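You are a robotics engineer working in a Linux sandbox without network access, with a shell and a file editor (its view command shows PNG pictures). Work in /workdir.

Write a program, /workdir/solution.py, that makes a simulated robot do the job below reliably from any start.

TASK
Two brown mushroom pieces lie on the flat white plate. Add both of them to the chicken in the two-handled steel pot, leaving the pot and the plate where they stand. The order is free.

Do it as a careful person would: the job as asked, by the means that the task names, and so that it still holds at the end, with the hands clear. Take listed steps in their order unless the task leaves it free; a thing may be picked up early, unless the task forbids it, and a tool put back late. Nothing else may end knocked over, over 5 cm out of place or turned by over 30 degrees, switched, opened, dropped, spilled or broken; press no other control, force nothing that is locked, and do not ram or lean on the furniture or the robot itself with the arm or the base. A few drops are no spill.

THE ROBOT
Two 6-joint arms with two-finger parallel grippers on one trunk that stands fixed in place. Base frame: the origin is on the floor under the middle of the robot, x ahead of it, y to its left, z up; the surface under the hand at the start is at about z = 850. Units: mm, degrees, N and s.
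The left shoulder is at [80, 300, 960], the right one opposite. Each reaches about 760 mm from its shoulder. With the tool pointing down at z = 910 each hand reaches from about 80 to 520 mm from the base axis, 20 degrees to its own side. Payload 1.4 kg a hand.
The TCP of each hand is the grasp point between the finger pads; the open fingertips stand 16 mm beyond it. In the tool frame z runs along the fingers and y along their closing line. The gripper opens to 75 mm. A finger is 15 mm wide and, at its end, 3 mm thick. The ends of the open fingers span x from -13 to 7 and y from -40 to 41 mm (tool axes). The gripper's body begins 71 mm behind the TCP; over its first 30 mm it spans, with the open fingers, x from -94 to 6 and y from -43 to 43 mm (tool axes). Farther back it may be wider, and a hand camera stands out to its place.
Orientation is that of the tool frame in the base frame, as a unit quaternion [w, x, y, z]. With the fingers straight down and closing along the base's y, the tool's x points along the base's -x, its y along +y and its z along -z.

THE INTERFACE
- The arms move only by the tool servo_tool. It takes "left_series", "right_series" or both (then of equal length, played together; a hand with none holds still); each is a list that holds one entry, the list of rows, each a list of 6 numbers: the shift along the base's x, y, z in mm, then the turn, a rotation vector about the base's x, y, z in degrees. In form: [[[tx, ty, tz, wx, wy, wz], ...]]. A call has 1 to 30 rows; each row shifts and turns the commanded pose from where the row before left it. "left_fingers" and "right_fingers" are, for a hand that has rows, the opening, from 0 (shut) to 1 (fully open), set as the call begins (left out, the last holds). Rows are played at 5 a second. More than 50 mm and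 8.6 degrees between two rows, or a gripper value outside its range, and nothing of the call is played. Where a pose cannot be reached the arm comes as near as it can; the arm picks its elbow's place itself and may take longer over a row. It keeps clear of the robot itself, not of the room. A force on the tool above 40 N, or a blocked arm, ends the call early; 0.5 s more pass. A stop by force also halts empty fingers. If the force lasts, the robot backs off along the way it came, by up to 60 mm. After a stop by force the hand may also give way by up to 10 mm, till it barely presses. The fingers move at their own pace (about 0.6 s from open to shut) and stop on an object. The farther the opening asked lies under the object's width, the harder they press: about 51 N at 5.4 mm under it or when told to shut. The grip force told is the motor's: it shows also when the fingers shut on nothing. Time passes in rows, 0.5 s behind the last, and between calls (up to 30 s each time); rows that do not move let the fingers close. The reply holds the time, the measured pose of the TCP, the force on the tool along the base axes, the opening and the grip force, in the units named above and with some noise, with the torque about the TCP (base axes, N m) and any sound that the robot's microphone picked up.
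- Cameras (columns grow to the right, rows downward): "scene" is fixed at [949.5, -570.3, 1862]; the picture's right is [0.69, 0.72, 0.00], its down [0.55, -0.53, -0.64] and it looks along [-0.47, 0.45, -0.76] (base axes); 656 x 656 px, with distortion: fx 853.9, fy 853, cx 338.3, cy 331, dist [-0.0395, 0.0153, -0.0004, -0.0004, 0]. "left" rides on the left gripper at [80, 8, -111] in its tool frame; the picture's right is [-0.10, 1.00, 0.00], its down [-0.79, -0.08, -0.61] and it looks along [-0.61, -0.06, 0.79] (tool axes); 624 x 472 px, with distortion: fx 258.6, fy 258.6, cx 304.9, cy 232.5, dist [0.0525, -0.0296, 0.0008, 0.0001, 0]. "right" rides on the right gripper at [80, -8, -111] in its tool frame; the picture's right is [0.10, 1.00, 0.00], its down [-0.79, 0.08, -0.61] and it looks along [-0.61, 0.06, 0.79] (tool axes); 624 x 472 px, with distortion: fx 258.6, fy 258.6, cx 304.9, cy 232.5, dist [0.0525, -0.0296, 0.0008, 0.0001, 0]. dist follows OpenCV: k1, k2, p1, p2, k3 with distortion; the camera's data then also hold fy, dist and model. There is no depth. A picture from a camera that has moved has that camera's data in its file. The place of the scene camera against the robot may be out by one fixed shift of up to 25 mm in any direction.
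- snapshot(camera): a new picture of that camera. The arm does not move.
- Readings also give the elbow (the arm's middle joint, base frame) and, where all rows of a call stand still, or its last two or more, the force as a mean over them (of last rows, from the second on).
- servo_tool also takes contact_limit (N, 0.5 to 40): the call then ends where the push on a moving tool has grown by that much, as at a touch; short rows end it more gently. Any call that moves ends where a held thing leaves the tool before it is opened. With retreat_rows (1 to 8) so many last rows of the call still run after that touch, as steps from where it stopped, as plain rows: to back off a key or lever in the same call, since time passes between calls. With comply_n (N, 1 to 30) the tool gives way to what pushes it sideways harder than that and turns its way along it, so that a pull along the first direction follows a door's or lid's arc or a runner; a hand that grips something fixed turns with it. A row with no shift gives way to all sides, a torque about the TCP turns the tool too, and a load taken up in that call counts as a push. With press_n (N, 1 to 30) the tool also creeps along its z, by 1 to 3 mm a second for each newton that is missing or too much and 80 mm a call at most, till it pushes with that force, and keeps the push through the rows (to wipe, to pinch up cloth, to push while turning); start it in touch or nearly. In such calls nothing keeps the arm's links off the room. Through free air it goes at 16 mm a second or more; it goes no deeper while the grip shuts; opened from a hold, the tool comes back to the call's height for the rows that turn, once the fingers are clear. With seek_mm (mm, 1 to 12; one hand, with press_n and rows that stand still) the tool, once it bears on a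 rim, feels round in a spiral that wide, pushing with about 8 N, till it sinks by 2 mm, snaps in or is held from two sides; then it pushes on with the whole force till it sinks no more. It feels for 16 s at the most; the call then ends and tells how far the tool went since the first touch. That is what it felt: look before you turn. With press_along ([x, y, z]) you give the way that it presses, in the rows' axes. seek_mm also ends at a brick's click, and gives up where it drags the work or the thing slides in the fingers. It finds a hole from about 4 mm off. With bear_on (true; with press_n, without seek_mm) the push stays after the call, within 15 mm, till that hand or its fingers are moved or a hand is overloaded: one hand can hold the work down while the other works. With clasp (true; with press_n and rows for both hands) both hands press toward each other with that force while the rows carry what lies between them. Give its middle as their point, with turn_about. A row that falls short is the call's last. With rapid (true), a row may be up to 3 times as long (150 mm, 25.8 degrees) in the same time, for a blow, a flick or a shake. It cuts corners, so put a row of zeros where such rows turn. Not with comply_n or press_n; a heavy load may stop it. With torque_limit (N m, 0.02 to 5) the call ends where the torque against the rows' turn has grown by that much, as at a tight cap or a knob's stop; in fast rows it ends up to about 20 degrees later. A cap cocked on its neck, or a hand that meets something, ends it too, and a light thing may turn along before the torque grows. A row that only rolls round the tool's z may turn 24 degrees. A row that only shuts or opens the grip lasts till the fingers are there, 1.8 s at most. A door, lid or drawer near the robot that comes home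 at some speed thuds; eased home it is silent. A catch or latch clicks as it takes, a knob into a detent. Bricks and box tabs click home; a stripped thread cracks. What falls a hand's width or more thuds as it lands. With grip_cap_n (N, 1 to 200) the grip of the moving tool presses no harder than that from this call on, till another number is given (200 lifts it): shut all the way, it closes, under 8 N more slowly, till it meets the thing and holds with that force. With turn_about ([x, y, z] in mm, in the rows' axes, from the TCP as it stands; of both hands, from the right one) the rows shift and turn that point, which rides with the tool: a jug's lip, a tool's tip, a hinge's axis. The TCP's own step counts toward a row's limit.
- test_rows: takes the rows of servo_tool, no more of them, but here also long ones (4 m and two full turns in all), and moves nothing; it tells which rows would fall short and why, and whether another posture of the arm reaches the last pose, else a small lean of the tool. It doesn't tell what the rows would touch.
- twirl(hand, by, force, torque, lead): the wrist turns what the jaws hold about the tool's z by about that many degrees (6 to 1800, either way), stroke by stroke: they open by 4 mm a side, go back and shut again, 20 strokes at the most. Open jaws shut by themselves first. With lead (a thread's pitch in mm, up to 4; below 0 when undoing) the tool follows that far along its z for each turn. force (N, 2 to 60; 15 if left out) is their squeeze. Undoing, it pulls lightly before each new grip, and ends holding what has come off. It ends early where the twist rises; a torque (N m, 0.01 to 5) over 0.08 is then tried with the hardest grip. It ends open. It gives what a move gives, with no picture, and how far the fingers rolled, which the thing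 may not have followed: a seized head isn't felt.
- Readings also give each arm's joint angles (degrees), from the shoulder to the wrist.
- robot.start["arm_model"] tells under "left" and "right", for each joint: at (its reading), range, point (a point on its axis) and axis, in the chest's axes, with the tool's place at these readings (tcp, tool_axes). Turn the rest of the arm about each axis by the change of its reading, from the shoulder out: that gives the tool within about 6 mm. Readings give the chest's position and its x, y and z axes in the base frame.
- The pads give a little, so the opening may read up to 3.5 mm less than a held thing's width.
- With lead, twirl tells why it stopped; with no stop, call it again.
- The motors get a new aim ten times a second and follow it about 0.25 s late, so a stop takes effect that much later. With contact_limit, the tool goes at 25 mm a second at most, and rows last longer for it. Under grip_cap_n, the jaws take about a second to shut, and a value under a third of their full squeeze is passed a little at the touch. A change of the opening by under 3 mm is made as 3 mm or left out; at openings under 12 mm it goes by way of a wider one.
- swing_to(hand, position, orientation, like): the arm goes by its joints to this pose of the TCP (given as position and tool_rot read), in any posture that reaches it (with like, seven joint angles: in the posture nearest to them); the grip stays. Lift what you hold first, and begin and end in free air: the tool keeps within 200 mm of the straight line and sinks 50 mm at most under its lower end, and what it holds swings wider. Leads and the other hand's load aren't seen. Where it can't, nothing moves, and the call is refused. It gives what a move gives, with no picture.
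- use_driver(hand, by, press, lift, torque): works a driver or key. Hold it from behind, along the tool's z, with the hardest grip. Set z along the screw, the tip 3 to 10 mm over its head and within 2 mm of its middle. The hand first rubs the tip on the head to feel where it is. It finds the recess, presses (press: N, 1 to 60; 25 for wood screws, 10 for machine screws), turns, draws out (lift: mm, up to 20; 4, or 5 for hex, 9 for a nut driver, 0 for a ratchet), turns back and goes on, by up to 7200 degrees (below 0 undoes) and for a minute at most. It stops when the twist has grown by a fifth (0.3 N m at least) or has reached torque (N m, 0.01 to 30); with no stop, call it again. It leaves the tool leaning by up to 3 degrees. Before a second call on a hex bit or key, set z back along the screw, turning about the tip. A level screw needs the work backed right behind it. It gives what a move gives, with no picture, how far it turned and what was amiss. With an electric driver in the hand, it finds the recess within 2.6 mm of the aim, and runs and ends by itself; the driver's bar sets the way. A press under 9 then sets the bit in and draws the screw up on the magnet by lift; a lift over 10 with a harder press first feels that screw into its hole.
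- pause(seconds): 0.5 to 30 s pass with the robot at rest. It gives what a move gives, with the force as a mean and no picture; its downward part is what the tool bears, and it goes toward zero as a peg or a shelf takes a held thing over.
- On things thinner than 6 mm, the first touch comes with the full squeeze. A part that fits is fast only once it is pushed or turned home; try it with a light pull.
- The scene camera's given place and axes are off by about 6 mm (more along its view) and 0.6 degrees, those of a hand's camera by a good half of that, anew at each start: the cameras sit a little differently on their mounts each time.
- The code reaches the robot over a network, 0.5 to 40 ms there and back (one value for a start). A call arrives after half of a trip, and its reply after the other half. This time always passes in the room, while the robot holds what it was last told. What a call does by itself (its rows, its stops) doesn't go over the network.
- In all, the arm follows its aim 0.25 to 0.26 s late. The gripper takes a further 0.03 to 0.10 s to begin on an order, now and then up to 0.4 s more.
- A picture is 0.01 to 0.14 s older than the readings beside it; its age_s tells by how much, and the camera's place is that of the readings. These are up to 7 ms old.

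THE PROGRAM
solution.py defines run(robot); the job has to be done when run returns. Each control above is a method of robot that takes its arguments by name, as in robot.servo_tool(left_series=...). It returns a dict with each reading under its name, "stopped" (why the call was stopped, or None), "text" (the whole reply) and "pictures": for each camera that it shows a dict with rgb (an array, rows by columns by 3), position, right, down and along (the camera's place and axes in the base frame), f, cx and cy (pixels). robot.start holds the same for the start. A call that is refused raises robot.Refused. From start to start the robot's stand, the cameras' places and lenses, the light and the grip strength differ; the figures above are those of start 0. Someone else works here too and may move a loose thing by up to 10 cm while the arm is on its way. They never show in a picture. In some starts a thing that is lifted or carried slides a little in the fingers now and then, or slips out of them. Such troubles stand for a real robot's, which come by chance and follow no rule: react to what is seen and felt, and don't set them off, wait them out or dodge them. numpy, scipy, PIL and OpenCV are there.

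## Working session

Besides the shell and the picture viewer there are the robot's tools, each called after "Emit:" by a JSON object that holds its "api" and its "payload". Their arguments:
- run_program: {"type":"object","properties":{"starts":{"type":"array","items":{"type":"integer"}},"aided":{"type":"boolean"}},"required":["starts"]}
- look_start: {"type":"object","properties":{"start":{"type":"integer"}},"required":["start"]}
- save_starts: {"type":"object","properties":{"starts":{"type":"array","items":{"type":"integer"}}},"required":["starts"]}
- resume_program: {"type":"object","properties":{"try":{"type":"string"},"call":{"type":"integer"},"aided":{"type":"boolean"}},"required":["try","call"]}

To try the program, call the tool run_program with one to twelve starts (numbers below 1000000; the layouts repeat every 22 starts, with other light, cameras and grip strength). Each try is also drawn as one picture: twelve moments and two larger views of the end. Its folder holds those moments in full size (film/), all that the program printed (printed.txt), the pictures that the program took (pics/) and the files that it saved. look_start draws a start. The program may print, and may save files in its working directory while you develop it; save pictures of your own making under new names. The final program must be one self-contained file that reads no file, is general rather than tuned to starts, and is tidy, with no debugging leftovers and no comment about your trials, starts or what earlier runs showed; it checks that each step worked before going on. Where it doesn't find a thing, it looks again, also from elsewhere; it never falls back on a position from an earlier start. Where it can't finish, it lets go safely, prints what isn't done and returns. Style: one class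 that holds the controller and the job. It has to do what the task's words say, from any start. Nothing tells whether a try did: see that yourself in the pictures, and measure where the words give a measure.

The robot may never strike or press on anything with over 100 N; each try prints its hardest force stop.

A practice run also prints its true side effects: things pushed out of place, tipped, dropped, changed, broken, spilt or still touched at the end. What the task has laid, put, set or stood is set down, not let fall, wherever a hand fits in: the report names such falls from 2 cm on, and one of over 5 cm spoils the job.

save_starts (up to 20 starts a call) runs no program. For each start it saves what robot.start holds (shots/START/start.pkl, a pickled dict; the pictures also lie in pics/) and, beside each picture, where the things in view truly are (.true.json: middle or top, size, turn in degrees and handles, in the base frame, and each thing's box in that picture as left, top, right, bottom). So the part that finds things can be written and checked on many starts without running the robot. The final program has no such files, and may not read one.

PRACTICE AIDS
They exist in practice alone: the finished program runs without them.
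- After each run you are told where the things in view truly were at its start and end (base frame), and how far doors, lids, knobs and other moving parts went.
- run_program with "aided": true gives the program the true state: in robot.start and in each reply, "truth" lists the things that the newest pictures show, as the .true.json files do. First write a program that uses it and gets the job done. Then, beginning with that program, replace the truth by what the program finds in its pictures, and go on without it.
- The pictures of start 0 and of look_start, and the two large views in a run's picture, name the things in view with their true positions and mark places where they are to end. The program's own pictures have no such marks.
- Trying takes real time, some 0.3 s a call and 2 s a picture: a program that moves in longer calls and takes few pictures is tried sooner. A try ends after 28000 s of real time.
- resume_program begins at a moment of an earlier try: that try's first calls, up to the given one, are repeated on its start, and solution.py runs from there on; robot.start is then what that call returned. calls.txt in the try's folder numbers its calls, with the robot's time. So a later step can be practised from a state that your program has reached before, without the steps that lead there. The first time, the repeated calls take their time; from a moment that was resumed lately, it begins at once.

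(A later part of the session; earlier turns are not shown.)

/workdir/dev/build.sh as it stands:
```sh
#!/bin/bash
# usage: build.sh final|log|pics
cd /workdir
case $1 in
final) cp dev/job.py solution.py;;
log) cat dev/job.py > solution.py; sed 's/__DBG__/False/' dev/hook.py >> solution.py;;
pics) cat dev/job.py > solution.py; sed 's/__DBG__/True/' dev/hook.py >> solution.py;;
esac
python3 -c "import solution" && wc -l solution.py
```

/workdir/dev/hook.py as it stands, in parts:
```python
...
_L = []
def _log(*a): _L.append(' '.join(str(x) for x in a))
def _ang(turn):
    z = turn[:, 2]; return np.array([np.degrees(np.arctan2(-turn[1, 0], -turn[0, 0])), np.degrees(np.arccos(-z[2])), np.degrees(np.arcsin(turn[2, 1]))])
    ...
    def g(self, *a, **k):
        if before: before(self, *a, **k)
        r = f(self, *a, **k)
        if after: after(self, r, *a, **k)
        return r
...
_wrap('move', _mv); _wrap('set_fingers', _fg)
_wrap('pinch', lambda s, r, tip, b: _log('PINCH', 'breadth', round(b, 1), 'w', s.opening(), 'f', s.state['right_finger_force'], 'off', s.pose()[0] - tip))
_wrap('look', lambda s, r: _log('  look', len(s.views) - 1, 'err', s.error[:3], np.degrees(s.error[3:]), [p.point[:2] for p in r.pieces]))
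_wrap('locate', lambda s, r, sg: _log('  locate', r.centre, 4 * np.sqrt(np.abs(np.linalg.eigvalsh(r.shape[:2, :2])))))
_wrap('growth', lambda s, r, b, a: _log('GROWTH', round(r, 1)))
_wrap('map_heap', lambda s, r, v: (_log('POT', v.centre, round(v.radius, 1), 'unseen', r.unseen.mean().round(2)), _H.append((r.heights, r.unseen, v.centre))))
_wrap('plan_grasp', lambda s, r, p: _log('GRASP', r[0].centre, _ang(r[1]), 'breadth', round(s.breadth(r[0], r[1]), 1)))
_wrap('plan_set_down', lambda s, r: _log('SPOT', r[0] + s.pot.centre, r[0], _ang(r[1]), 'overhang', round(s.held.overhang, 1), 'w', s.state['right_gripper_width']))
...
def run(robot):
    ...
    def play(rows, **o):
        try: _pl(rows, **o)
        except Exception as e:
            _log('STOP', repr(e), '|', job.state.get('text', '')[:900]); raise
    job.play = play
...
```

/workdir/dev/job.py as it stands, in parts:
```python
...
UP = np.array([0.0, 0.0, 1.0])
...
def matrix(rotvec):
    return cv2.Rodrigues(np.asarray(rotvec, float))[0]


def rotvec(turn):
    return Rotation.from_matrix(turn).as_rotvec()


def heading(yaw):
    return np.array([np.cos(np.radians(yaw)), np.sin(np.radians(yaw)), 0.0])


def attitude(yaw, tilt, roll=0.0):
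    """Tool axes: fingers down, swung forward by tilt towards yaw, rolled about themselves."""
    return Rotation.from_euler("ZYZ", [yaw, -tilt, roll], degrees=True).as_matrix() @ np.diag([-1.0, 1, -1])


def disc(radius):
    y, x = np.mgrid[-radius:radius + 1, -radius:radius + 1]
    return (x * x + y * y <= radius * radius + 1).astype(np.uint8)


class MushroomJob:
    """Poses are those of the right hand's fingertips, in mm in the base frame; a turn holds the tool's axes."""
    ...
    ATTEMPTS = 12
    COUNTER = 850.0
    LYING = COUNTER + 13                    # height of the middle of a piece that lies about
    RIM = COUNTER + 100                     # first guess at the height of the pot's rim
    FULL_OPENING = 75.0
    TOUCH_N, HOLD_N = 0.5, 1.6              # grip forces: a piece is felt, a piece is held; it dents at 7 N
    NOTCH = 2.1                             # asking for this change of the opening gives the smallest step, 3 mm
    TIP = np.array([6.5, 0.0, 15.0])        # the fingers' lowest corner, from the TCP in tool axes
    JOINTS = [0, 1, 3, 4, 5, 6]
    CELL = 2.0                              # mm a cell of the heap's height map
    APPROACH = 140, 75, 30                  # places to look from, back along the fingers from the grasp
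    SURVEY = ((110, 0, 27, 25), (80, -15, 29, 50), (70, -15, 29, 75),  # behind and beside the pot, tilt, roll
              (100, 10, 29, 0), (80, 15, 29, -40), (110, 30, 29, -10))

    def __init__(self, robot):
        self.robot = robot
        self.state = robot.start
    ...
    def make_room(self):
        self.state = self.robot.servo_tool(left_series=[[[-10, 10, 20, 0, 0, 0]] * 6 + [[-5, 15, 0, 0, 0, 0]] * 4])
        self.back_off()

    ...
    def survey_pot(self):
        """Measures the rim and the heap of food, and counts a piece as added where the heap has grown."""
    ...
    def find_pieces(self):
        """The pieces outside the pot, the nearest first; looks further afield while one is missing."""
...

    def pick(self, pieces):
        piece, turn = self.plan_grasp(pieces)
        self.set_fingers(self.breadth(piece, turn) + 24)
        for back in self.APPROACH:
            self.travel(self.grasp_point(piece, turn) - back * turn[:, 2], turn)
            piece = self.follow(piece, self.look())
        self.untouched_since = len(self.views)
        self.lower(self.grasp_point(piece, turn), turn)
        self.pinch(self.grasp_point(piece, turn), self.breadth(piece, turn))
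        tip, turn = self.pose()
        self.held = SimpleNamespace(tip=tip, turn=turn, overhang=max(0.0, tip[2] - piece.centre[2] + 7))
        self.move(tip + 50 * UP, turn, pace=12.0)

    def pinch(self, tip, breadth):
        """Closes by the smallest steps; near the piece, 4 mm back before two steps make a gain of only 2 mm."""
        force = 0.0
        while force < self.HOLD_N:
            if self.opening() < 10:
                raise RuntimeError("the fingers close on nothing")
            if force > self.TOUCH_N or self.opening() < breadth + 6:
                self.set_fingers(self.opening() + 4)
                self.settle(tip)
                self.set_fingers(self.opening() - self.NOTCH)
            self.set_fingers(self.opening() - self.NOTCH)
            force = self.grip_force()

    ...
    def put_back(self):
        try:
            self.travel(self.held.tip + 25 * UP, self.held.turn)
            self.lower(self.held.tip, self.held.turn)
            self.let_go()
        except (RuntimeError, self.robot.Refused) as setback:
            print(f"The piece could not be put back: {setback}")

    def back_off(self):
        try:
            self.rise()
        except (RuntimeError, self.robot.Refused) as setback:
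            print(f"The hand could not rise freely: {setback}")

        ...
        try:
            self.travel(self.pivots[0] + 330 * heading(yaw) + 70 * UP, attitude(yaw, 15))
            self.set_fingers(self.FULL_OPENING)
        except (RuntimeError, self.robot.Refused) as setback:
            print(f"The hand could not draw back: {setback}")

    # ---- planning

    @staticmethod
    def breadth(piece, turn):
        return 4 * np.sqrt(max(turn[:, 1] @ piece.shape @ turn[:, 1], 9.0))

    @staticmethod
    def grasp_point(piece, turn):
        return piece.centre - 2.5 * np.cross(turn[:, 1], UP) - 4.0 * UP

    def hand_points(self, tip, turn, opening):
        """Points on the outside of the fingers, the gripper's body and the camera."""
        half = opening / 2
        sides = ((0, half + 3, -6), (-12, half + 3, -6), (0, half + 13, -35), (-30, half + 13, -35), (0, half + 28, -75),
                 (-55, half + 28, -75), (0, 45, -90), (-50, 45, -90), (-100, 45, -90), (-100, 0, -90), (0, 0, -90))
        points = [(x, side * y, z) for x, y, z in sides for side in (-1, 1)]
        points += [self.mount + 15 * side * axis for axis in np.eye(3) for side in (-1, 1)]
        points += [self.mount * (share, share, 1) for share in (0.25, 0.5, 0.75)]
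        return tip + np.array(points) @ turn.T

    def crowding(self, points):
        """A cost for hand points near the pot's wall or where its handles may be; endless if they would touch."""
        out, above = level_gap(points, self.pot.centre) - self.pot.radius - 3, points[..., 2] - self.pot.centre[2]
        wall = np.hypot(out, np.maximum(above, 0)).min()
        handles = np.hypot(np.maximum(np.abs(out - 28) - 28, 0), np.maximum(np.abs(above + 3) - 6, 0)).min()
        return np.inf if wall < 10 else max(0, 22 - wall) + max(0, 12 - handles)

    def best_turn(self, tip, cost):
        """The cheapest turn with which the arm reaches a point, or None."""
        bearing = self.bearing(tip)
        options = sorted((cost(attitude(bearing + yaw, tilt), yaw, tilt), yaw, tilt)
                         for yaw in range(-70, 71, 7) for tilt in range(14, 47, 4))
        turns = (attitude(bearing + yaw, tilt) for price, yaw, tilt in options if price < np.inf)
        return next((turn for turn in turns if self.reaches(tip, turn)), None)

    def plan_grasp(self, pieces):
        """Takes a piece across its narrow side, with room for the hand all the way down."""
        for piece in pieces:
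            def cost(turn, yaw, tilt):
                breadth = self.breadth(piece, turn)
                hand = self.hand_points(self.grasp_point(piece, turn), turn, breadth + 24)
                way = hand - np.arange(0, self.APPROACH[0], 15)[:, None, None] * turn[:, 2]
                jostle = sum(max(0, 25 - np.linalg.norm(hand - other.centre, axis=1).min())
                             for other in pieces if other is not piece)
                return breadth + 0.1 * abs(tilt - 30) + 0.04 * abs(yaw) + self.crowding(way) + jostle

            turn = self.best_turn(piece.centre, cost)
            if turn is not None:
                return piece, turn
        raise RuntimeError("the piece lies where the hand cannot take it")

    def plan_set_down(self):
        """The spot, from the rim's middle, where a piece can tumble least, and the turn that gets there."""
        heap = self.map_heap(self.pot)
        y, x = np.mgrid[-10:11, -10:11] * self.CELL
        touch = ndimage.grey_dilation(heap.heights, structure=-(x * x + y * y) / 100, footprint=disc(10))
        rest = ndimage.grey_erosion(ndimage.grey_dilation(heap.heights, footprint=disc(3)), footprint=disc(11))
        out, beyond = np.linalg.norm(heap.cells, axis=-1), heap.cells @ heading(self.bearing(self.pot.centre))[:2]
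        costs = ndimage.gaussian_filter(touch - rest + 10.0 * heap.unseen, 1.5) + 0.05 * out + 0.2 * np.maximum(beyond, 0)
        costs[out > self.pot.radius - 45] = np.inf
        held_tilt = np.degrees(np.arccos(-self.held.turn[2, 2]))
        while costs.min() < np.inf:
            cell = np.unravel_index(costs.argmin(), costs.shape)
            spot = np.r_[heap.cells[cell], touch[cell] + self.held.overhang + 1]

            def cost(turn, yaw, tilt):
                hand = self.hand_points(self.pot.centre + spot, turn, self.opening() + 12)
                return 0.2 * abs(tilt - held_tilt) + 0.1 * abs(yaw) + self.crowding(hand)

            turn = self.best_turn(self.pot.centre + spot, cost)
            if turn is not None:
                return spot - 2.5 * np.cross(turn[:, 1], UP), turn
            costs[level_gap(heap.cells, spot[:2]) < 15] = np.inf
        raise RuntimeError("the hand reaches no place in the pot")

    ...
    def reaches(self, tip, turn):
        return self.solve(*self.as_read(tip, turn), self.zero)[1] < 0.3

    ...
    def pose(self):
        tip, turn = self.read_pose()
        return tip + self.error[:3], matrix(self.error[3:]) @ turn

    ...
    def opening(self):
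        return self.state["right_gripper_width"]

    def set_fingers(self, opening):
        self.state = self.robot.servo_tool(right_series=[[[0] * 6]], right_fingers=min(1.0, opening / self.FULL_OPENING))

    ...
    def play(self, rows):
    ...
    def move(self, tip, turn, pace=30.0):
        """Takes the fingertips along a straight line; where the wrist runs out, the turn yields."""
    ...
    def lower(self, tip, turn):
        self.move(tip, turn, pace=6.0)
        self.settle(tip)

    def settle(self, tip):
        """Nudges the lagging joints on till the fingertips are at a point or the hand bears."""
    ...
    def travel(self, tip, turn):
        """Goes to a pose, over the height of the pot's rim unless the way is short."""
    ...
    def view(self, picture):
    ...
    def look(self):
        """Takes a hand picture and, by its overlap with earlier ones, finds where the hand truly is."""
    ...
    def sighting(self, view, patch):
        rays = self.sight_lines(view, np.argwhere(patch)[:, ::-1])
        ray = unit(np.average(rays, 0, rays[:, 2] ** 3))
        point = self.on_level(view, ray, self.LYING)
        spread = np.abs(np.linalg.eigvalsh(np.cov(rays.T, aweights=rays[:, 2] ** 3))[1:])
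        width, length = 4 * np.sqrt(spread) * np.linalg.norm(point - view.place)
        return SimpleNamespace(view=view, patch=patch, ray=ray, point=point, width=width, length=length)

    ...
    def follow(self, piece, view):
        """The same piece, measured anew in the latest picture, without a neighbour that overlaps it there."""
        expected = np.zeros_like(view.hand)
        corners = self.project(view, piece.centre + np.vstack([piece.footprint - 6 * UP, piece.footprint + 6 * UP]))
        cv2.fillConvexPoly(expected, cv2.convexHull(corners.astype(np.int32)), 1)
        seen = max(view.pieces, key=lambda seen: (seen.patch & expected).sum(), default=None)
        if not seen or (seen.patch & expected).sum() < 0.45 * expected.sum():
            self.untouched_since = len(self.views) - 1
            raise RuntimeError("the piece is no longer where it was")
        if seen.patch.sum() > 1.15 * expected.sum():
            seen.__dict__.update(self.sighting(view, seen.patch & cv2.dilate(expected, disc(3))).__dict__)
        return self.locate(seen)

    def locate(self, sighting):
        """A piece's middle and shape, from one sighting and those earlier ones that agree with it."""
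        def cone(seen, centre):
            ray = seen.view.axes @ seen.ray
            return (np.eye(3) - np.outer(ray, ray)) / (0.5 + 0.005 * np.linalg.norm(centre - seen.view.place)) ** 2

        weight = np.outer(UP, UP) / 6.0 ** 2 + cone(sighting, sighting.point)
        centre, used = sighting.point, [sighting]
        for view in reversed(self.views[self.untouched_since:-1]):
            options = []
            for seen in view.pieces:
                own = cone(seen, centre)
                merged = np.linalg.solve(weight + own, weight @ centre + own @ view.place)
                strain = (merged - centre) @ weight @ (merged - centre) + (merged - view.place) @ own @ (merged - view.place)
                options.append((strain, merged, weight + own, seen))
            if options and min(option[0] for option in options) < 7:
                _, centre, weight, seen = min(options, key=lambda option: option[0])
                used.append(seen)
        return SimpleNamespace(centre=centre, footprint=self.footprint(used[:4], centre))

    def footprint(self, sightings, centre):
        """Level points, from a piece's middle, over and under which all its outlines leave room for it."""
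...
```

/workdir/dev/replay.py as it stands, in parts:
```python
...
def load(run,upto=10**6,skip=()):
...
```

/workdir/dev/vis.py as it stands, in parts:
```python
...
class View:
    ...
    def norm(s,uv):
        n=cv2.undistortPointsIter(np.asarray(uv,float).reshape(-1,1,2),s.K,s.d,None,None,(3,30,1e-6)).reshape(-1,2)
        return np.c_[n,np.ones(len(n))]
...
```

View /tmp/m.png

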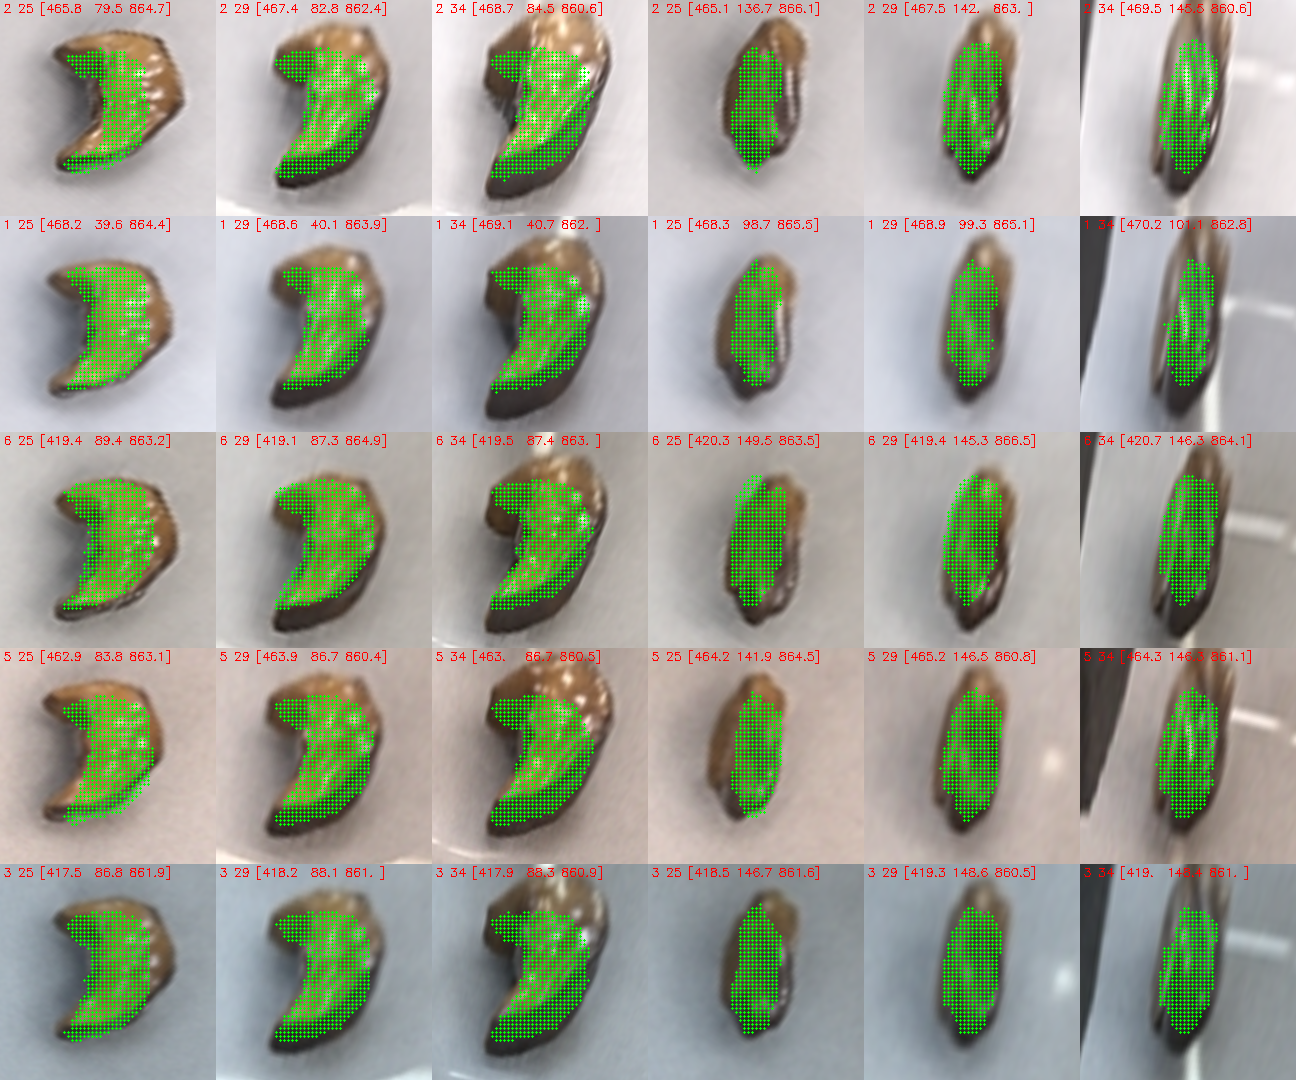

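```bash
cd /workdir && cat > /tmp/gt.py <<'EOF'
import sys; sys.path.insert(0,'/workdir/dev')
from replay import *
from scipy import ndimage
from job import heading
np.set_printoptions(precision=1,suppress=True,linewidth=200)
D=pickle.load(open('/tmp/D.pkl','rb'))
YAWS=np.arange(-180,180,5); SH=np.arange(-20,21.)
def table(fp,PAD=13,mu=0.2):
    ahead=fp@np.array([heading(y) for y in YAWS]).T; across=fp@np.array([heading(y+90) for y in YAWS]).T
    between=np.abs(ahead[...,None]-SH)<PAD/2
    left=np.where(between,across[...,None],-99).max(0); right=np.where(between,across[...,None],99).min(0)
    width=ndimage.gaussian_filter(np.maximum(left-right,0),0.8,mode=('wrap','nearest'))
    turn,slide=np.mgrid[-5:6,-6:7]
    slack=width-ndimage.grey_erosion(width,structure=-mu*np.hypot(1.8*turn,2*slide),mode='wrap')
    risk=ndimage.gaussian_filter(slack+np.maximum(10-width,0),(1.2,2.5),mode=('wrap','nearest'))
    return width,slack,risk
rows=[]
for run,j in D.items():
    allv=j.views; row=[]
    for which in (0,1):
        j.untouched_since=0; j.views=allv[:8]
        p=sorted(map(j.locate,j.views[-1].pieces),key=lambda p:p.centre[1])[which]
        for n in (8,9,11):
            if n>8:
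                for m in range(len(j.views)+1,n+1):
                    j.views=allv[:m]; p=j.follow(p,j.views[-1])
            w,s,r=table(p.footprint)
            sel=(YAWS>=-30)&(YAWS<=130)
            im=cv2.applyColorMap(np.clip(r[sel]*50,0,255).astype(np.uint8),cv2.COLORMAP_JET); im=cv2.resize(im,None,fx=5,fy=6,interpolation=cv2.INTER_NEAREST)
            row.append(cv2.copyMakeBorder(im,2,2,2,2,0))
            if which==0 and n!=9: print(run,n,' '.join('%d:%.1f@%d(w%.0f)'%(y,r[i].min(),SH[r[i].argmin()],w[i,r[i].argmin()]) for i,y in enumerate(YAWS) if y in(-10,0,10,20,30,50,60,70,80,90,100,110)))
    rows.append(np.hstack(row)); j.views=allv
cv2.imwrite('/tmp/m.png',np.vstack(rows))
EOF
python3 /tmp/gt.py
```

```text
018_start2 8 -10:4.2@2(w31) 0:2.4@1(w31) 10:3.0@3(w30) 20:4.0@4(w28) 30:5.4@5(w28) 50:3.1@-10(w10) 60:3.0@-8(w13) 70:2.3@-6(w13) 80:1.7@-4(w12) 90:1.9@-1(w12) 100:2.1@1(w13) 110:2.3@5(w16)
018_start2 11 -10:2.7@2(w33) 0:1.2@1(w31) 10:1.0@1(w31) 20:1.8@3(w30) 30:3.2@4(w30) 50:2.9@-20(w8) 60:2.6@-20(w10) 70:1.9@-6(w17) 80:1.4@-4(w18) 90:1.9@0(w20) 100:1.6@3(w21) 110:2.5@4(w21)
018_start1 8 -10:2.9@2(w31) 0:1.4@1(w30) 10:1.8@2(w29) 20:3.2@3(w29) 30:4.6@4(w29) 50:5.1@-9(w16) 60:3.0@-7(w17) 70:1.4@-5(w16) 80:0.7@-4(w16) 90:0.6@-1(w17) 100:0.8@3(w17) 110:1.9@4(w18)
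018_start1 11 -10:2.7@2(w32) 0:1.3@1(w31) 10:1.3@2(w30) 20:2.3@3(w29) 30:3.9@5(w29) 50:4.2@-11(w14) 60:3.1@-8(w16) 70:2.0@-5(w17) 80:1.4@-3(w17) 90:1.5@0(w18) 100:1.5@3(w19) 110:2.5@4(w19)
018_start6 8 -10:3.5@2(w33) 0:1.8@1(w31) 10:1.4@2(w30) 20:2.1@3(w30) 30:3.0@4(w29) 50:4.9@6(w28) 60:3.2@-8(w16) 70:1.7@-6(w17) 80:0.9@-4(w17) 90:0.7@-1(w18) 100:0.6@3(w19) 110:1.4@4(w19)
018_start6 11 -10:2.9@2(w33) 0:1.5@1(w31) 10:1.2@1(w30) 20:2.2@3(w30) 30:3.2@5(w29) 50:3.9@-13(w13) 60:2.4@-20(w10) 70:2.0@-6(w17) 80:1.9@-4(w18) 90:2.1@1(w21) 100:1.5@3(w21) 110:2.4@4(w20)
018_start5 8 -10:2.6@2(w32) 0:1.4@1(w31) 10:1.3@2(w30) 20:2.2@3(w30) 30:3.1@4(w29) 50:4.5@-9(w16) 60:2.6@-8(w16) 70:1.5@-6(w17) 80:1.0@-4(w17) 90:0.9@0(w18) 100:0.9@3(w19) 110:2.4@4(w20)
018_start5 11 -10:2.6@2(w32) 0:1.2@1(w31) 10:1.2@1(w30) 20:2.0@3(w30) 30:3.0@5(w29) 50:4.1@-20(w8) 60:2.8@-8(w16) 70:1.9@-6(w17) 80:1.9@-3(w18) 90:1.9@0(w20) 100:1.5@3(w21) 110:2.5@4(w21)
018_start3 8 -10:3.1@2(w33) 0:1.7@1(w31) 10:1.8@2(w30) 20:2.7@3(w30) 30:3.8@4(w29) 50:4.0@-9(w15) 60:2.3@-8(w16) 70:1.3@-6(w16) 80:0.8@-4(w17) 90:0.8@0(w17) 100:0.8@4(w19) 110:2.2@5(w19)
018_start3 11 -10:2.9@2(w33) 0:1.4@1(w31) 10:1.5@1(w31) 20:2.5@3(w31) 30:3.4@5(w30) 50:3.9@-12(w14) 60:2.7@-9(w15) 70:2.1@-6(w17) 80:1.7@-3(w18) 90:1.3@0(w19) 100:1.2@3(w20) 110:2.2@4(w20)
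```

View /tmp/m.png

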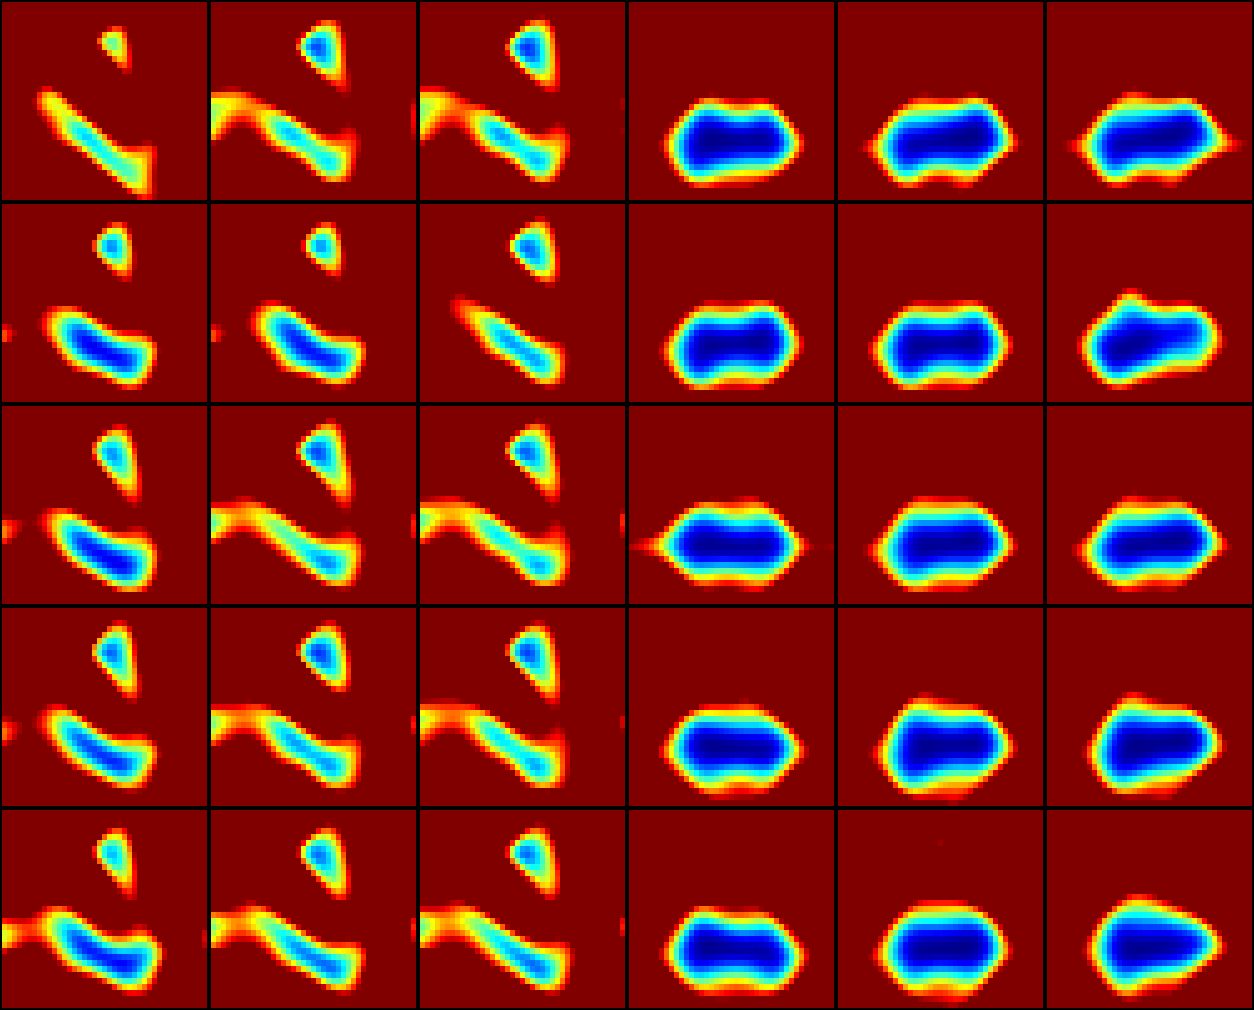

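```bash
cd /workdir && python3 - <<'EOF'
p='dev/job.py'; s=open(p).read()
def rep(a,b,n=1):
    global s
    assert s.count(a)==n,(a,s.count(a))
    s=s.replace(a,b)
i=s.index("    def pick(self"); j=s.index("    def pinch(self")
s=s[:i]+'''    def pick(self, pieces):
        """Closes in on a piece from picture to picture; after the first, the grasp is chosen anew."""
        piece, turn = self.plan_grasp(pieces, pieces)
        others = [other for other in pieces if other is not piece]
        for back in self.APPROACH:
            grip = self.grip(piece, turn)
            self.set_fingers(grip.breadth + 22)
            self.travel(grip.tip - back * turn[:, 2], turn)
            piece = self.follow(piece, self.look())
            if back == self.APPROACH[0]:
                piece, turn = self.plan_grasp([piece], others, turn)
        self.untouched_since = len(self.views)
        grip = self.grip(piece, turn)
        self.lower(grip.tip, turn)
        self.pinch(grip)
        tip, turn = self.pose()
        self.held = SimpleNamespace(tip=tip, turn=turn, overhang=max(0.0, tip[2] - piece.centre[2] + 7))
        self.move(tip + 50 * UP, turn, pace=12.0)

'''+s[j:]
rep("def pinch(self, tip, breadth):","def pinch(self, grip):")
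rep("self.opening() < breadth + 6:","self.opening() < grip.breadth + 4:")
rep("""                self.settle(tip)
                self.set_fingers""","""                self.settle(grip.tip)
                self.set_fingers""")
i=s.index("    @staticmethod\n    def breadth("); j=s.index("    def hand_points(")
s=s[:i]+'''    def rate_grips(self, footprint):
        """By the hand's heading and its shift along that: how far a piece could slither as the pads close on it."""
        ahead, across = (footprint @ np.array([heading(yaw + extra) for yaw in self.YAWS]).T for extra in (0, 90))
        between = np.abs(ahead[..., None] - self.SHIFTS) < self.PAD / 2
        left, right = (np.where(between, side * across[..., None], -99).max(0) for side in (1, -1))
        edges = "wrap", "nearest"
        width = ndimage.gaussian_filter(np.maximum(left + right, 0), 0.8, mode=edges)
        turn, slide = np.mgrid[-5:6, -6:7]
        least = ndimage.grey_erosion(width, structure=-0.2 * np.hypot(1.8 * turn, 2 * slide), mode="wrap")
        risk = ndimage.gaussian_filter(width - least + np.maximum(10 - width, 0), (1.2, 2.5), mode=edges)
        return SimpleNamespace(risk=risk + 0.04 * np.abs(self.SHIFTS), middle=(left - right) / 2)

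    def grip(self, piece, turn):
        """Where the fingertips go to take a piece with this turn, the breadth that they must clear, and the risk."""
        across = turn[:, 1]
        ahead = np.cross(across, UP)
        row = np.argmax([heading(yaw) @ ahead for yaw in self.YAWS])
        column = piece.grips.risk[row].argmin()
        middle = piece.grips.middle[row, column]
        return SimpleNamespace(tip=piece.centre + (self.SHIFTS[column] - 2.5) * ahead + middle * across - 4.0 * UP,
                               breadth=2 * np.abs(piece.footprint @ across - middle).max(),
                               risk=piece.grips.risk[row, column])

'''+s[j:]
i=s.index("    def best_turn(self"); j=s.index("    def plan_set_down(")
s=s[:i]+'''    def best_turn(self, tip, cost):
        """The cheapest turn with which the arm reaches a point, and its cost; endless if there is none."""
        bearing = self.bearing(tip)
        options = sorted((cost(attitude(yaw, tilt), yaw - bearing, tilt), yaw, tilt)
                         for yaw in self.YAWS if abs(yaw - bearing) < 72 for tilt in range(14, 47, 4))
        turns = ((attitude(yaw, tilt), price) for price, yaw, tilt in options if price < np.inf)
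        return next((option for option in turns if self.reaches(tip, option[0])), (None, np.inf))

    def plan_grasp(self, pieces, neighbours, present=None):
        """The piece and the turn that give the safest grip, with room for the hand all the way down."""
        plans = []
        for piece in pieces:
            def cost(turn, swerve, tilt):
                grip = self.grip(piece, turn)
                hand = self.hand_points(grip.tip, turn, grip.breadth + 22)
                way = hand - np.arange(0, self.APPROACH[0], 15)[:, None, None] * turn[:, 2]
                jostle = sum(max(0, 8 - np.linalg.norm(hand[:, None] - other.centre - other.footprint, axis=2).min())
                             for other in neighbours if other is not piece)
                change = 0 if present is None else np.linalg.norm(rotvec(turn @ present.T))
                return 5 * grip.risk + 0.1 * abs(tilt - 30) + 0.02 * abs(swerve) + self.crowding(way) + jostle + change

            plans.append((piece, *self.best_turn(piece.centre, cost)))
        piece, turn, _ = min(plans, key=lambda plan: plan[2])
        if turn is None:
            raise RuntimeError("the piece lies where the hand cannot take it")
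        return piece, turn

'''+s[j:]
rep("""            def cost(turn, yaw, tilt):
                hand = self.hand_points(self.pot.centre + spot""","""            def cost(turn, swerve, tilt):
                hand = self.hand_points(self.pot.centre + spot""")
rep("0.1 * abs(yaw) + self.crowding(hand)","0.1 * abs(swerve) + self.crowding(hand)")
rep("turn = self.best_turn(self.pot.centre + spot, cost)","turn, _ = self.best_turn(self.pot.centre + spot, cost)")
rep("""        return SimpleNamespace(centre=centre, footprint=self.footprint(used[:4], centre))""","""        footprint = self.footprint(used[:4], centre)
        if len(footprint) < 40:
            raise RuntimeError("the pictures of the piece disagree")
        return SimpleNamespace(centre=centre, footprint=footprint, grips=self.rate_grips(footprint))""")
rep("""    JOINTS = [0""","""    PAD = 13.0                              # width of a finger's end
    YAWS, SHIFTS = np.arange(-180, 180, 5), np.arange(-24, 25)
    JOINTS = [0""")
rep("(seen.patch & expected).sum() < 0.45 * expected.sum()","(seen.patch & expected).sum() < 0.5 * min(expected.sum(), seen.patch.sum())")
rep("""        if seen.patch.sum() > 1.15 * expected.sum():
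            seen.__dict__.update(self.sighting(view, seen.patch & cv2.dilate(expected, disc(3))).__dict__)
""","""        if seen.patch.sum() > 1.15 * expected.sum():
            seen = self.sighting(view, seen.patch & cv2.dilate(expected, disc(4)))
            view.pieces = [seen]
""")
open(p,'w').write(s)

p='dev/hook.py'; s=open(p).read()
rep("""lambda s, r, tip, b: _log('PINCH', 'breadth', round(b, 1), 'w', s.opening(), 'f', s.state['right_finger_force'], 'off', s.pose()[0] - tip))""",
"""lambda s, r, g: _log('PINCH', 'breadth', round(g.breadth, 1), 'risk', round(g.risk, 1), 'w', s.opening(), 'f', s.state['right_finger_force'], 'off', s.pose()[0] - g.tip))""")
rep("4 * np.sqrt(np.abs(np.linalg.eigvalsh(r.shape[:2, :2])))","len(r.footprint), round(sg.width), round(sg.length)")
rep("""lambda s, r, p: _log('GRASP', r[0].centre, _ang(r[1]), 'breadth', round(s.breadth(r[0], r[1]), 1)))""","""lambda s, r, *a: _log('GRASP', r[0].centre, _ang(r[1]), 'area', len(r[0].footprint), 'risk', round(s.grip(*r).risk, 1), s.grip(*r).tip - r[0].centre))""")
rep("job.state.get('text', '')[:900]","job.state.get('stopped')")
open(p,'w').write(s)
EOF
cat > dev/stress.py <<'EOF'

def run(robot):
    _L.clear(); rng = np.random.default_rng(int(robot.start['right_position'][0] * 10))
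    s = MushroomJob(robot)
    try:
        s.make_room(); s.survey_pot()
        for n in range(__N__):
            try:
                ps = s.find_pieces()
                big = max(ps, key=lambda p: len(p.footprint))
                pl = s.plan_grasp
                s.plan_grasp = lambda a, b, c=None: pl([big] if c is None else a, b, c)
                try: s.pick(ps)
                finally: s.plan_grasp = pl
                f0 = s.state['right_finger_force']
                tip, turn = s.pose()
                for k in range(2):
                    s.play([[-20, -30, 0, 0, 0, -4]] * 2 + [[20, 30, 0, 0, 0, 4]] * 2)
                s.state = robot.pause(seconds=15)
                s.play([[0] * 6])
                _log('RESULT held', s.opening(), f0, s.state['right_finger_force'])
                for _ in range(30):
                    yaw = s.bearing(s.held.tip) + rng.uniform(-50, 40)
                    t2 = matrix(np.radians(yaw - _ang(s.held.turn)[0]) * UP) @ s.held.turn
                    if s.reaches(s.held.tip, t2) and s.crowding(s.hand_points(s.held.tip, t2, 45)) < 1: break
                else: t2 = s.held.turn
                s.held.turn = t2; s.put_back()
            except (RuntimeError, robot.Refused) as e:
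                _log('RESULT', repr(e)); s.back_off()
    finally:
        open('log.txt', 'w').write('\n'.join(_L))
EOF
dev/build.sh pics; sed 's/__N__/7/' dev/stress.py >> solution.py; python3 -c "import solution"
```

```text
856 solution.py
```

Emit:
{"api": "run_program", "payload": {"starts": [1,2,5,6], "aided": true}}

```text
start 1: the program ran to its end; ended at 511 s after 347 calls; force stops 0; side effects: none; picture: runs/019_start1/film.png
truly, at the start (base frame, mm): mushroom piece middle [471.0, 99.0, 863.0], turned -90.0 degrees; mushroom piece middle [468.0, 40.0, 862.0], turned -90.0 degrees; chicken piece middle [538.0, -217.0, 908.0], turned -98.0 degrees; chicken piece middle [573.0, -243.0, 904.0], turned -151.0 degrees; chicken piece middle [561.0, -191.0, 897.0], turned -84.0 degrees; chicken piece middle [597.0, -211.0, 890.0], turned -140.0 degrees; chicken piece middle [575.0, -154.0, 896.0], turned -60.0 degrees; ginger slice middle [611.0, -188.0, 903.0], turned -1.0 degrees; steel pot middle [610.0, -180.0, 901.0], turned -90.0 degrees; chicken piece middle [634.0, -241.0, 866.0], turned 20.0 degrees; chicken piece middle [639.0, -250.0, 892.0], turned -156.0 degrees; side plate middle [470.0, 70.0, 860.0], turned -90.0 degrees; chicken piece middle [640.0, -205.0, 880.0], turned -133.0 degrees; chicken piece middle [625.0, -170.0, 897.0], turned -18.0 degrees; chicken piece middle [615.0, -133.0, 910.0], turned -97.0 degrees; chicken piece middle [669.0, -227.0, 879.0], turned -75.0 degrees
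truly, at the end (base frame, mm): mushroom piece middle [471.0, 99.0, 863.0], turned -89.0 degrees; mushroom piece middle [472.0, 49.0, 862.0], turned -67.0 degrees; side plate middle [470.0, 70.0, 860.0], turned -90.0 degrees; trivet middle [675.0, 100.0, 859.0], turned -90.0 degrees; chicken piece middle [615.0, -133.0, 910.0], turned -97.0 degrees; chicken piece middle [575.0, -154.0, 896.0], turned -60.0 degrees; chicken piece middle [650.0, -132.0, 910.0], turned -112.0 degrees; chicken piece middle [561.0, -191.0, 897.0], turned -84.0 degrees; chicken piece middle [625.0, -170.0, 897.0], turned -18.0 degrees; steel pot middle [610.0, -180.0, 901.0], turned -90.0 degrees; chicken piece middle [538.0, -217.0, 908.0], turned -98.0 degrees; ginger slice middle [611.0, -188.0, 903.0], turned -1.0 degrees; chicken piece middle [597.0, -211.0, 890.0], turned -140.0 degrees; chicken piece middle [667.0, -182.0, 895.0], turned -37.0 degrees; chicken piece middle [573.0, -243.0, 904.0], turned -151.0 degrees; chicken piece middle [640.0, -205.0, 880.0], turned -133.0 degrees

start 2: the program ran to its end; ended at 488 s after 324 calls; force stops 0; side effects: none; picture: runs/019_start2/film.png
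truly, at the start (base frame, mm): mushroom piece middle [471.0, 149.0, 863.0], turned -90.0 degrees; mushroom piece middle [468.0, 90.0, 862.0], turned -90.0 degrees; side plate middle [470.0, 120.0, 860.0], turned -90.0 degrees; chicken piece middle [538.0, -167.0, 908.0], turned -98.0 degrees; chicken piece middle [573.0, -193.0, 904.0], turned -151.0 degrees; chicken piece middle [561.0, -141.0, 897.0], turned -84.0 degrees; chicken piece middle [597.0, -161.0, 890.0], turned -140.0 degrees; chicken piece middle [535.0, -94.0, 892.0], turned -123.0 degrees; chicken piece middle [549.0, -104.0, 869.0], turned -114.0 degrees; ginger slice middle [588.0, -128.0, 889.0], turned -93.0 degrees; chicken piece middle [575.0, -104.0, 896.0], turned -60.0 degrees; chicken piece middle [592.0, -114.0, 869.0], turned -128.0 degrees; ginger slice middle [611.0, -138.0, 903.0], turned -1.0 degrees; steel pot middle [610.0, -130.0, 901.0], turned -90.0 degrees; chicken piece middle [624.0, -140.0, 869.0], turned 51.0 degrees; chicken piece middle [566.0, -76.0, 892.0], turned -133.0 degrees
truly, at the end (base frame, mm): mushroom piece middle [472.0, 149.0, 863.0], turned -90.0 degrees; mushroom piece middle [487.0, 113.0, 862.0], turned -79.0 degrees; side plate middle [471.0, 120.0, 860.0], turned -89.0 degrees; chicken piece middle [566.0, -76.0, 892.0], turned -133.0 degrees; chicken piece middle [535.0, -94.0, 892.0], turned -123.0 degrees; chicken piece middle [595.0, -68.0, 896.0], turned -69.0 degrees; chicken piece middle [586.0, -70.0, 869.0], turned -162.0 degrees; trivet middle [675.0, 150.0, 859.0], turned -90.0 degrees; chicken piece middle [615.0, -83.0, 910.0], turned -97.0 degrees; chicken piece middle [575.0, -104.0, 896.0], turned -60.0 degrees; chicken piece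 middle [549.0, -104.0, 869.0], turned -114.0 degrees; chicken piece middle [650.0, -82.0, 910.0], turned -112.0 degrees; chicken piece middle [636.0, -71.0, 874.0], turned 156.0 degrees; ginger slice middle [588.0, -128.0, 889.0], turned -93.0 degrees; chicken piece middle [561.0, -141.0, 897.0], turned -84.0 degrees; chicken piece middle [592.0, -114.0, 869.0], turned -128.0 degrees

start 5: the program ran to its end; ended at 576 s after 405 calls; force stops 0; side effects: none; picture: runs/019_start5/film.png
truly, at the start (base frame, mm): mushroom piece middle [471.0, 149.0, 863.0], turned -90.0 degrees; mushroom piece middle [468.0, 90.0, 862.0], turned -90.0 degrees; side plate middle [470.0, 120.0, 860.0], turned -90.0 degrees; chicken piece middle [538.0, -167.0, 908.0], turned -98.0 degrees; chicken piece middle [573.0, -193.0, 904.0], turned -151.0 degrees; chicken piece middle [561.0, -141.0, 897.0], turned -84.0 degrees; chicken piece middle [597.0, -161.0, 890.0], turned -140.0 degrees; chicken piece middle [535.0, -94.0, 892.0], turned -123.0 degrees; chicken piece middle [549.0, -104.0, 869.0], turned -114.0 degrees; ginger slice middle [588.0, -128.0, 889.0], turned -93.0 degrees; chicken piece middle [639.0, -200.0, 892.0], turned -156.0 degrees; chicken piece middle [575.0, -104.0, 896.0], turned -60.0 degrees; chicken piece middle [592.0, -114.0, 869.0], turned -128.0 degrees; ginger slice middle [611.0, -138.0, 903.0], turned -1.0 degrees; steel pot middle [610.0, -130.0, 901.0], turned -90.0 degrees; chicken piece middle [624.0, -140.0, 869.0], turned 51.0 degrees
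truly, at the end (base frame, mm): mushroom piece middle [471.0, 149.0, 863.0], turned -90.0 degrees; mushroom piece middle [476.0, 90.0, 862.0], turned -33.0 degrees; side plate middle [470.0, 120.0, 860.0], turned -90.0 degrees; chicken piece middle [566.0, -76.0, 892.0], turned -133.0 degrees; chicken piece middle [535.0, -94.0, 892.0], turned -123.0 degrees; chicken piece middle [595.0, -68.0, 896.0], turned -69.0 degrees; chicken piece middle [586.0, -70.0, 869.0], turned -162.0 degrees; chicken piece middle [575.0, -104.0, 896.0], turned -60.0 degrees; chicken piece middle [615.0, -83.0, 910.0], turned -97.0 degrees; chicken piece middle [549.0, -104.0, 869.0], turned -114.0 degrees; trivet middle [675.0, 150.0, 859.0], turned -90.0 degrees; chicken piece middle [650.0, -82.0, 910.0], turned -112.0 degrees; chicken piece middle [636.0, -71.0, 874.0], turned 156.0 degrees; ginger slice middle [588.0, -128.0, 889.0], turned -93.0 degrees; chicken piece middle [561.0, -141.0, 897.0], turned -84.0 degrees; chicken piece middle [592.0, -114.0, 869.0], turned -128.0 degrees

start 6: the program ran to its end; ended at 557 s after 388 calls; force stops 0; side effects: none; picture: runs/019_start6/film.png
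truly, at the start (base frame, mm): mushroom piece middle [421.0, 149.0, 863.0], turned -90.0 degrees; mushroom piece middle [418.0, 90.0, 862.0], turned -90.0 degrees; chicken piece middle [488.0, -167.0, 908.0], turned -98.0 degrees; side plate middle [420.0, 120.0, 860.0], turned -90.0 degrees; chicken piece middle [511.0, -141.0, 897.0], turned -84.0 degrees; chicken piece middle [547.0, -161.0, 890.0], turned -140.0 degrees; chicken piece middle [499.0, -104.0, 869.0], turned -114.0 degrees; chicken piece middle [485.0, -94.0, 892.0], turned -123.0 degrees; ginger slice middle [538.0, -128.0, 889.0], turned -93.0 degrees; ginger slice middle [561.0, -138.0, 903.0], turned -1.0 degrees; chicken piece middle [542.0, -114.0, 869.0], turned -128.0 degrees; steel pot middle [560.0, -130.0, 901.0], turned -90.0 degrees; chicken piece middle [525.0, -104.0, 896.0], turned -60.0 degrees; chicken piece middle [590.0, -155.0, 880.0], turned -133.0 degrees; chicken piece middle [575.0, -120.0, 897.0], turned -18.0 degrees; chicken piece middle [516.0, -76.0, 892.0], turned -133.0 degrees
truly, at the end (base frame, mm): mushroom piece middle [421.0, 149.0, 863.0], turned -90.0 degrees; mushroom piece middle [424.0, 100.0, 862.0], turned -95.0 degrees; side plate middle [420.0, 120.0, 860.0], turned -90.0 degrees; chicken piece middle [516.0, -76.0, 892.0], turned -133.0 degrees; chicken piece middle [485.0, -94.0, 892.0], turned -123.0 degrees; chicken piece middle [545.0, -68.0, 896.0], turned -69.0 degrees; trivet middle [625.0, 150.0, 859.0], turned -90.0 degrees; chicken piece middle [525.0, -104.0, 896.0], turned -60.0 degrees; chicken piece middle [565.0, -83.0, 910.0], turned -97.0 degrees; chicken piece middle [499.0, -104.0, 869.0], turned -114.0 degrees; chicken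 piece middle [600.0, -82.0, 910.0], turned -112.0 degrees; chicken piece middle [586.0, -71.0, 874.0], turned 156.0 degrees; ginger slice middle [538.0, -128.0, 889.0], turned -93.0 degrees; chicken piece middle [511.0, -141.0, 897.0], turned -84.0 degrees; chicken piece middle [542.0, -114.0, 869.0], turned -128.0 degrees; chicken piece middle [575.0, -120.0, 897.0], turned -18.0 degrees
truly, parts that move: right ring key slides from 0 (shut) to 2 (open) mm: -0 at the start, -0 to -0 on the way, -0 at the end; hob plus key slides from 0 (shut) to 2 (open) mm: -0 at the start, -0 to -0 on the way, -0 at the end; hob power key slides from 0 (shut) to 2 (open) mm: -0 at the start, -0 to -0 on the way, -0 at the end; left food cupboard door turns from 0 (shut) to 108 (open) degrees: 0 at the start, 0 to 0 on the way, 0 at the end
```

```bash
cd /workdir; for d in runs/019_*; do echo == $d; awk '/^(GRASP|RESULT|PINCH)/' $d/log.txt | cut -c1-120 | awk '/^GRASP/{g=$0; next} /^PINCH/{p=$0; next} {print g" | "p" | "$0; p=""}' | sed 's/GRASP //; s/PINCH breadth//; s/RESULT //; s/  */ /g'; done
```

```text
== runs/019_start1
[469.9 41.2 865. ] [ 5. 30. 0.] area 489 risk 0.9 [-1.5 -0.3 -4. ] | 29.5 risk 0.7 w 29.4 f 3.1 off [ 1.4 3.3 -2. ] | held 29.4 3.3 3.2
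[471.1 38.3 861.9] [45. 30. 0.] area 619 risk 0.6 [-0.6 -0.1 -4. ] | 31.1 risk 0.5 w 26.9 f 4.1 off [3.9 2.3 0.5] | held 26.9 3.1 4.2
[472.5 42.6 862.5] [ 5. 30. 0.] area 555 risk 1.1 [-1.6 0.8 -4. ] | 29.6 risk 1.2 w 27.8 f 3.2 off [3.7 2.4 0.7] | held 27.8 2.7 2.6
[471. 44.2 863.4] [-0. 30. 0.] area 551 risk 0.7 [-2.5 0. -4. ] | 28.0 risk 0.6 w 28.5 f 3.0 off [ 1.7 -0. -1. ] | held 28.5 3.9 3.4
[471.8 44.6 862.4] [35. 30. 0.] area 604 risk 0.3 [-1.5 -0.4 -4. ] | 31.1 risk 0.3 w 27.2 f 3.5 off [2.4 2. 1.5] | held 27.2 3.6 2.9
[472.1 43.7 862.3] [40. 30. -0.] area 631 risk 0.4 [-1.3 -0.8 -4. ] | 30.4 risk 0.3 w 28.5 f 1.9 off [2.4 2.7 0.5] | held 28.5 2.2 2.8
[475.8 46.4 861.5] [ 5. 30. 0.] area 578 risk 0.6 [-1.5 0.2 -4. ] | 30.2 risk 0.7 w 26.9 f 4.0 off [3.2 2.7 2. ] | held 26.9 3.1 4.0
== runs/019_start2
[466.5 81.9 860.7] [ 5. 30. 0.] area 503 risk 1.1 [-1.5 -0. -4. ] | 28.6 risk 1.4 w 29.6 f 3.9 off [ 2. 3.1 -1.6] | held 29.6 3.2 3.7
[468.5 85.2 863. ] [45. 30. 0.] area 640 risk 0.4 [-1.3 -0.8 -4. ] | 30.4 risk 0.4 w 27.0 f 2.3 off [3.1 3.6 0.7] | held 27.0 2.3 2.8
[467.8 87.6 862.9] [30. 30. 0.] area 594 risk 0.4 [-1.4 -0.5 -4. ] | 29.8 risk 0.4 w 27.8 f 3.8 off [ 1.8 2.3 -0.8] | held 27.8 3.5 3.6
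[473.3 88.7 861.4] [60. 30. -0.] area 647 risk 0.4 [-1.4 -2.1 -4. ] | 29.7 risk 0.2 w 27.8 f 4.1 off [ 2.9 4.4 -0.7] | held 27.8 4.4 3.7
[478.9 93.9 860.4] [60. 30. -0.] area 657 risk 0.4 [-0.7 -1.3 -4. ] | 30.9 risk 0.4 w 28.9 f 4.2 off [ 1.4 1.2 -0.4] | held 28.9 3.8 3.7
[480.8 96.6 860.7] [65. 34. 0.] area 634 risk 0.8 [-0.3 -1.5 -4. ] | 26.3 risk 0.9 w 30.4 f 3.7 off [ 1.9 2. -4.5] | held 30.4 3.7 3.7
[479.1 98.5 861. ] [70. 34. -0.] area 658 risk 0.2 [-0.9 -2.3 -4. ] | 24.8 risk 0.6 w 29.9 f 4.1 off [ 0.4 1.1 -0.8] | held 29.9 4.0 4.1
== runs/019_start5
[465.9 87.5 859.6] [ 5. 30. 0.] area 535 risk 1.1 [-1.5 0.2 -4. ] | 30.2 risk 0.8 w 30.2 f 1.9 off [ 2.5 -0.6 -0.8] | held 30.2 1.9 1.1
[471.3 95.4 861.8] [60. 30. -0.] area 619 risk 0.6 [-1.6 -2. -4. ] | 31.2 risk 0.6 w 29.2 f 2.0 off [0.4 2.2 0.4] | held 29.2 1.6 0.9
[465.1 94.8 862.8] [45. 30. 0.] area 602 risk 0.6 [-1.3 -0.8 -4. ] | 30.4 risk 0.4 w 27.8 f 2.5 off [ 3.6 1.7 -0.3] | held 27.8 2.5 2.3
[464.8 95.1 863. ] [15. 30. 0.] area 587 risk 0.5 [-2.4 -0.7 -4. ] | 30.3 risk 0.4 w 29.5 f 2.6 off [ 2.5 -1. -2. ] | held 29.2 2.9 3.2
[466.5 96.9 862.6] [40. 30. -0.] area 614 risk 0.5 [-1.2 -1. -4. ] | 31.3 risk 0.5 w 27.5 f 1.8 off [ 4.8 2.4 -0.3] | held 27.5 1.4 2.2
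[469.9 95.5 860.6] [25. 30. 0.] area 616 risk 0.7 [-2.5 -0.6 -4. ] | 31.9 risk 0.5 w 27.0 f 3.9 off [ 2.1 -4.5 2.8] | held 27.0 4.2 4.4
[475.1 88.1 863.2] [60. 30. -0.] area 592 risk 0.5 [-1.3 -2.1 -4. ] | 29.8 risk 0.9 w 29.5 f 1.9 off [ 0.2 2.4 -1.2] | held 29.5 2.1 2.1
== runs/019_start6
[419. 88.4 865.3] [ 5. 30. 0.] area 534 risk 1.0 [-1.5 0. -4. ] | 29.8 risk 0.6 w 29.9 f 1.6 off [-0. 1.2 -2. ] | held 29.9 1.8 1.8
[422.7 87.1 861.7] [50. 30. -0.] area 612 risk 0.3 [-1.5 -0.7 -4. ] | 31.0 risk 0.3 w 27.5 f 2.5 off [ 2.4 2.3 -0.5] | held 27.5 3.3 2.9
[424. 89.2 862.9] [ 5. 30. 0.] area 589 risk 0.8 [-2.5 -0. -4. ] | 30.0 risk 0.6 w 29.9 f 2.3 off [-0.4 -0.3 -0.8] | held 29.9 2.5 1.4
[423.8 89.3 863.2] [15. 30. 0.] area 599 risk 0.6 [-1.5 -0.1 -4. ] | 30.9 risk 0.5 w 28.8 f 3.7 off [ 0. 1.2 -0.6] | held 28.8 3.8 4.0
[427.2 88.9 862. ] [10. 30. 0.] area 615 risk 0.6 [-2.5 -0.1 -4. ] | 30.8 risk 0.5 w 28.6 f 2.9 off [0.5 2.7 1. ] | held 28.6 3.6 3.0
[427.3 90.5 861.4] [55. 30. 0.] area 614 risk 0.3 [-1.6 -1.9 -4. ] | 31.0 risk 0.3 w 28.8 f 2.4 off [ 0.2 3.1 -0.2] | held 28.8 1.7 2.5
[425.8 97.6 862.4] [30. 30. 0.] area 623 risk 0.4 [-2.3 -1. -4. ] | 30.9 risk 0.4 w 29.3 f 2.4 off [ 0.8 0.8 -0.3] | held 29.3 2.5 2.9
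```

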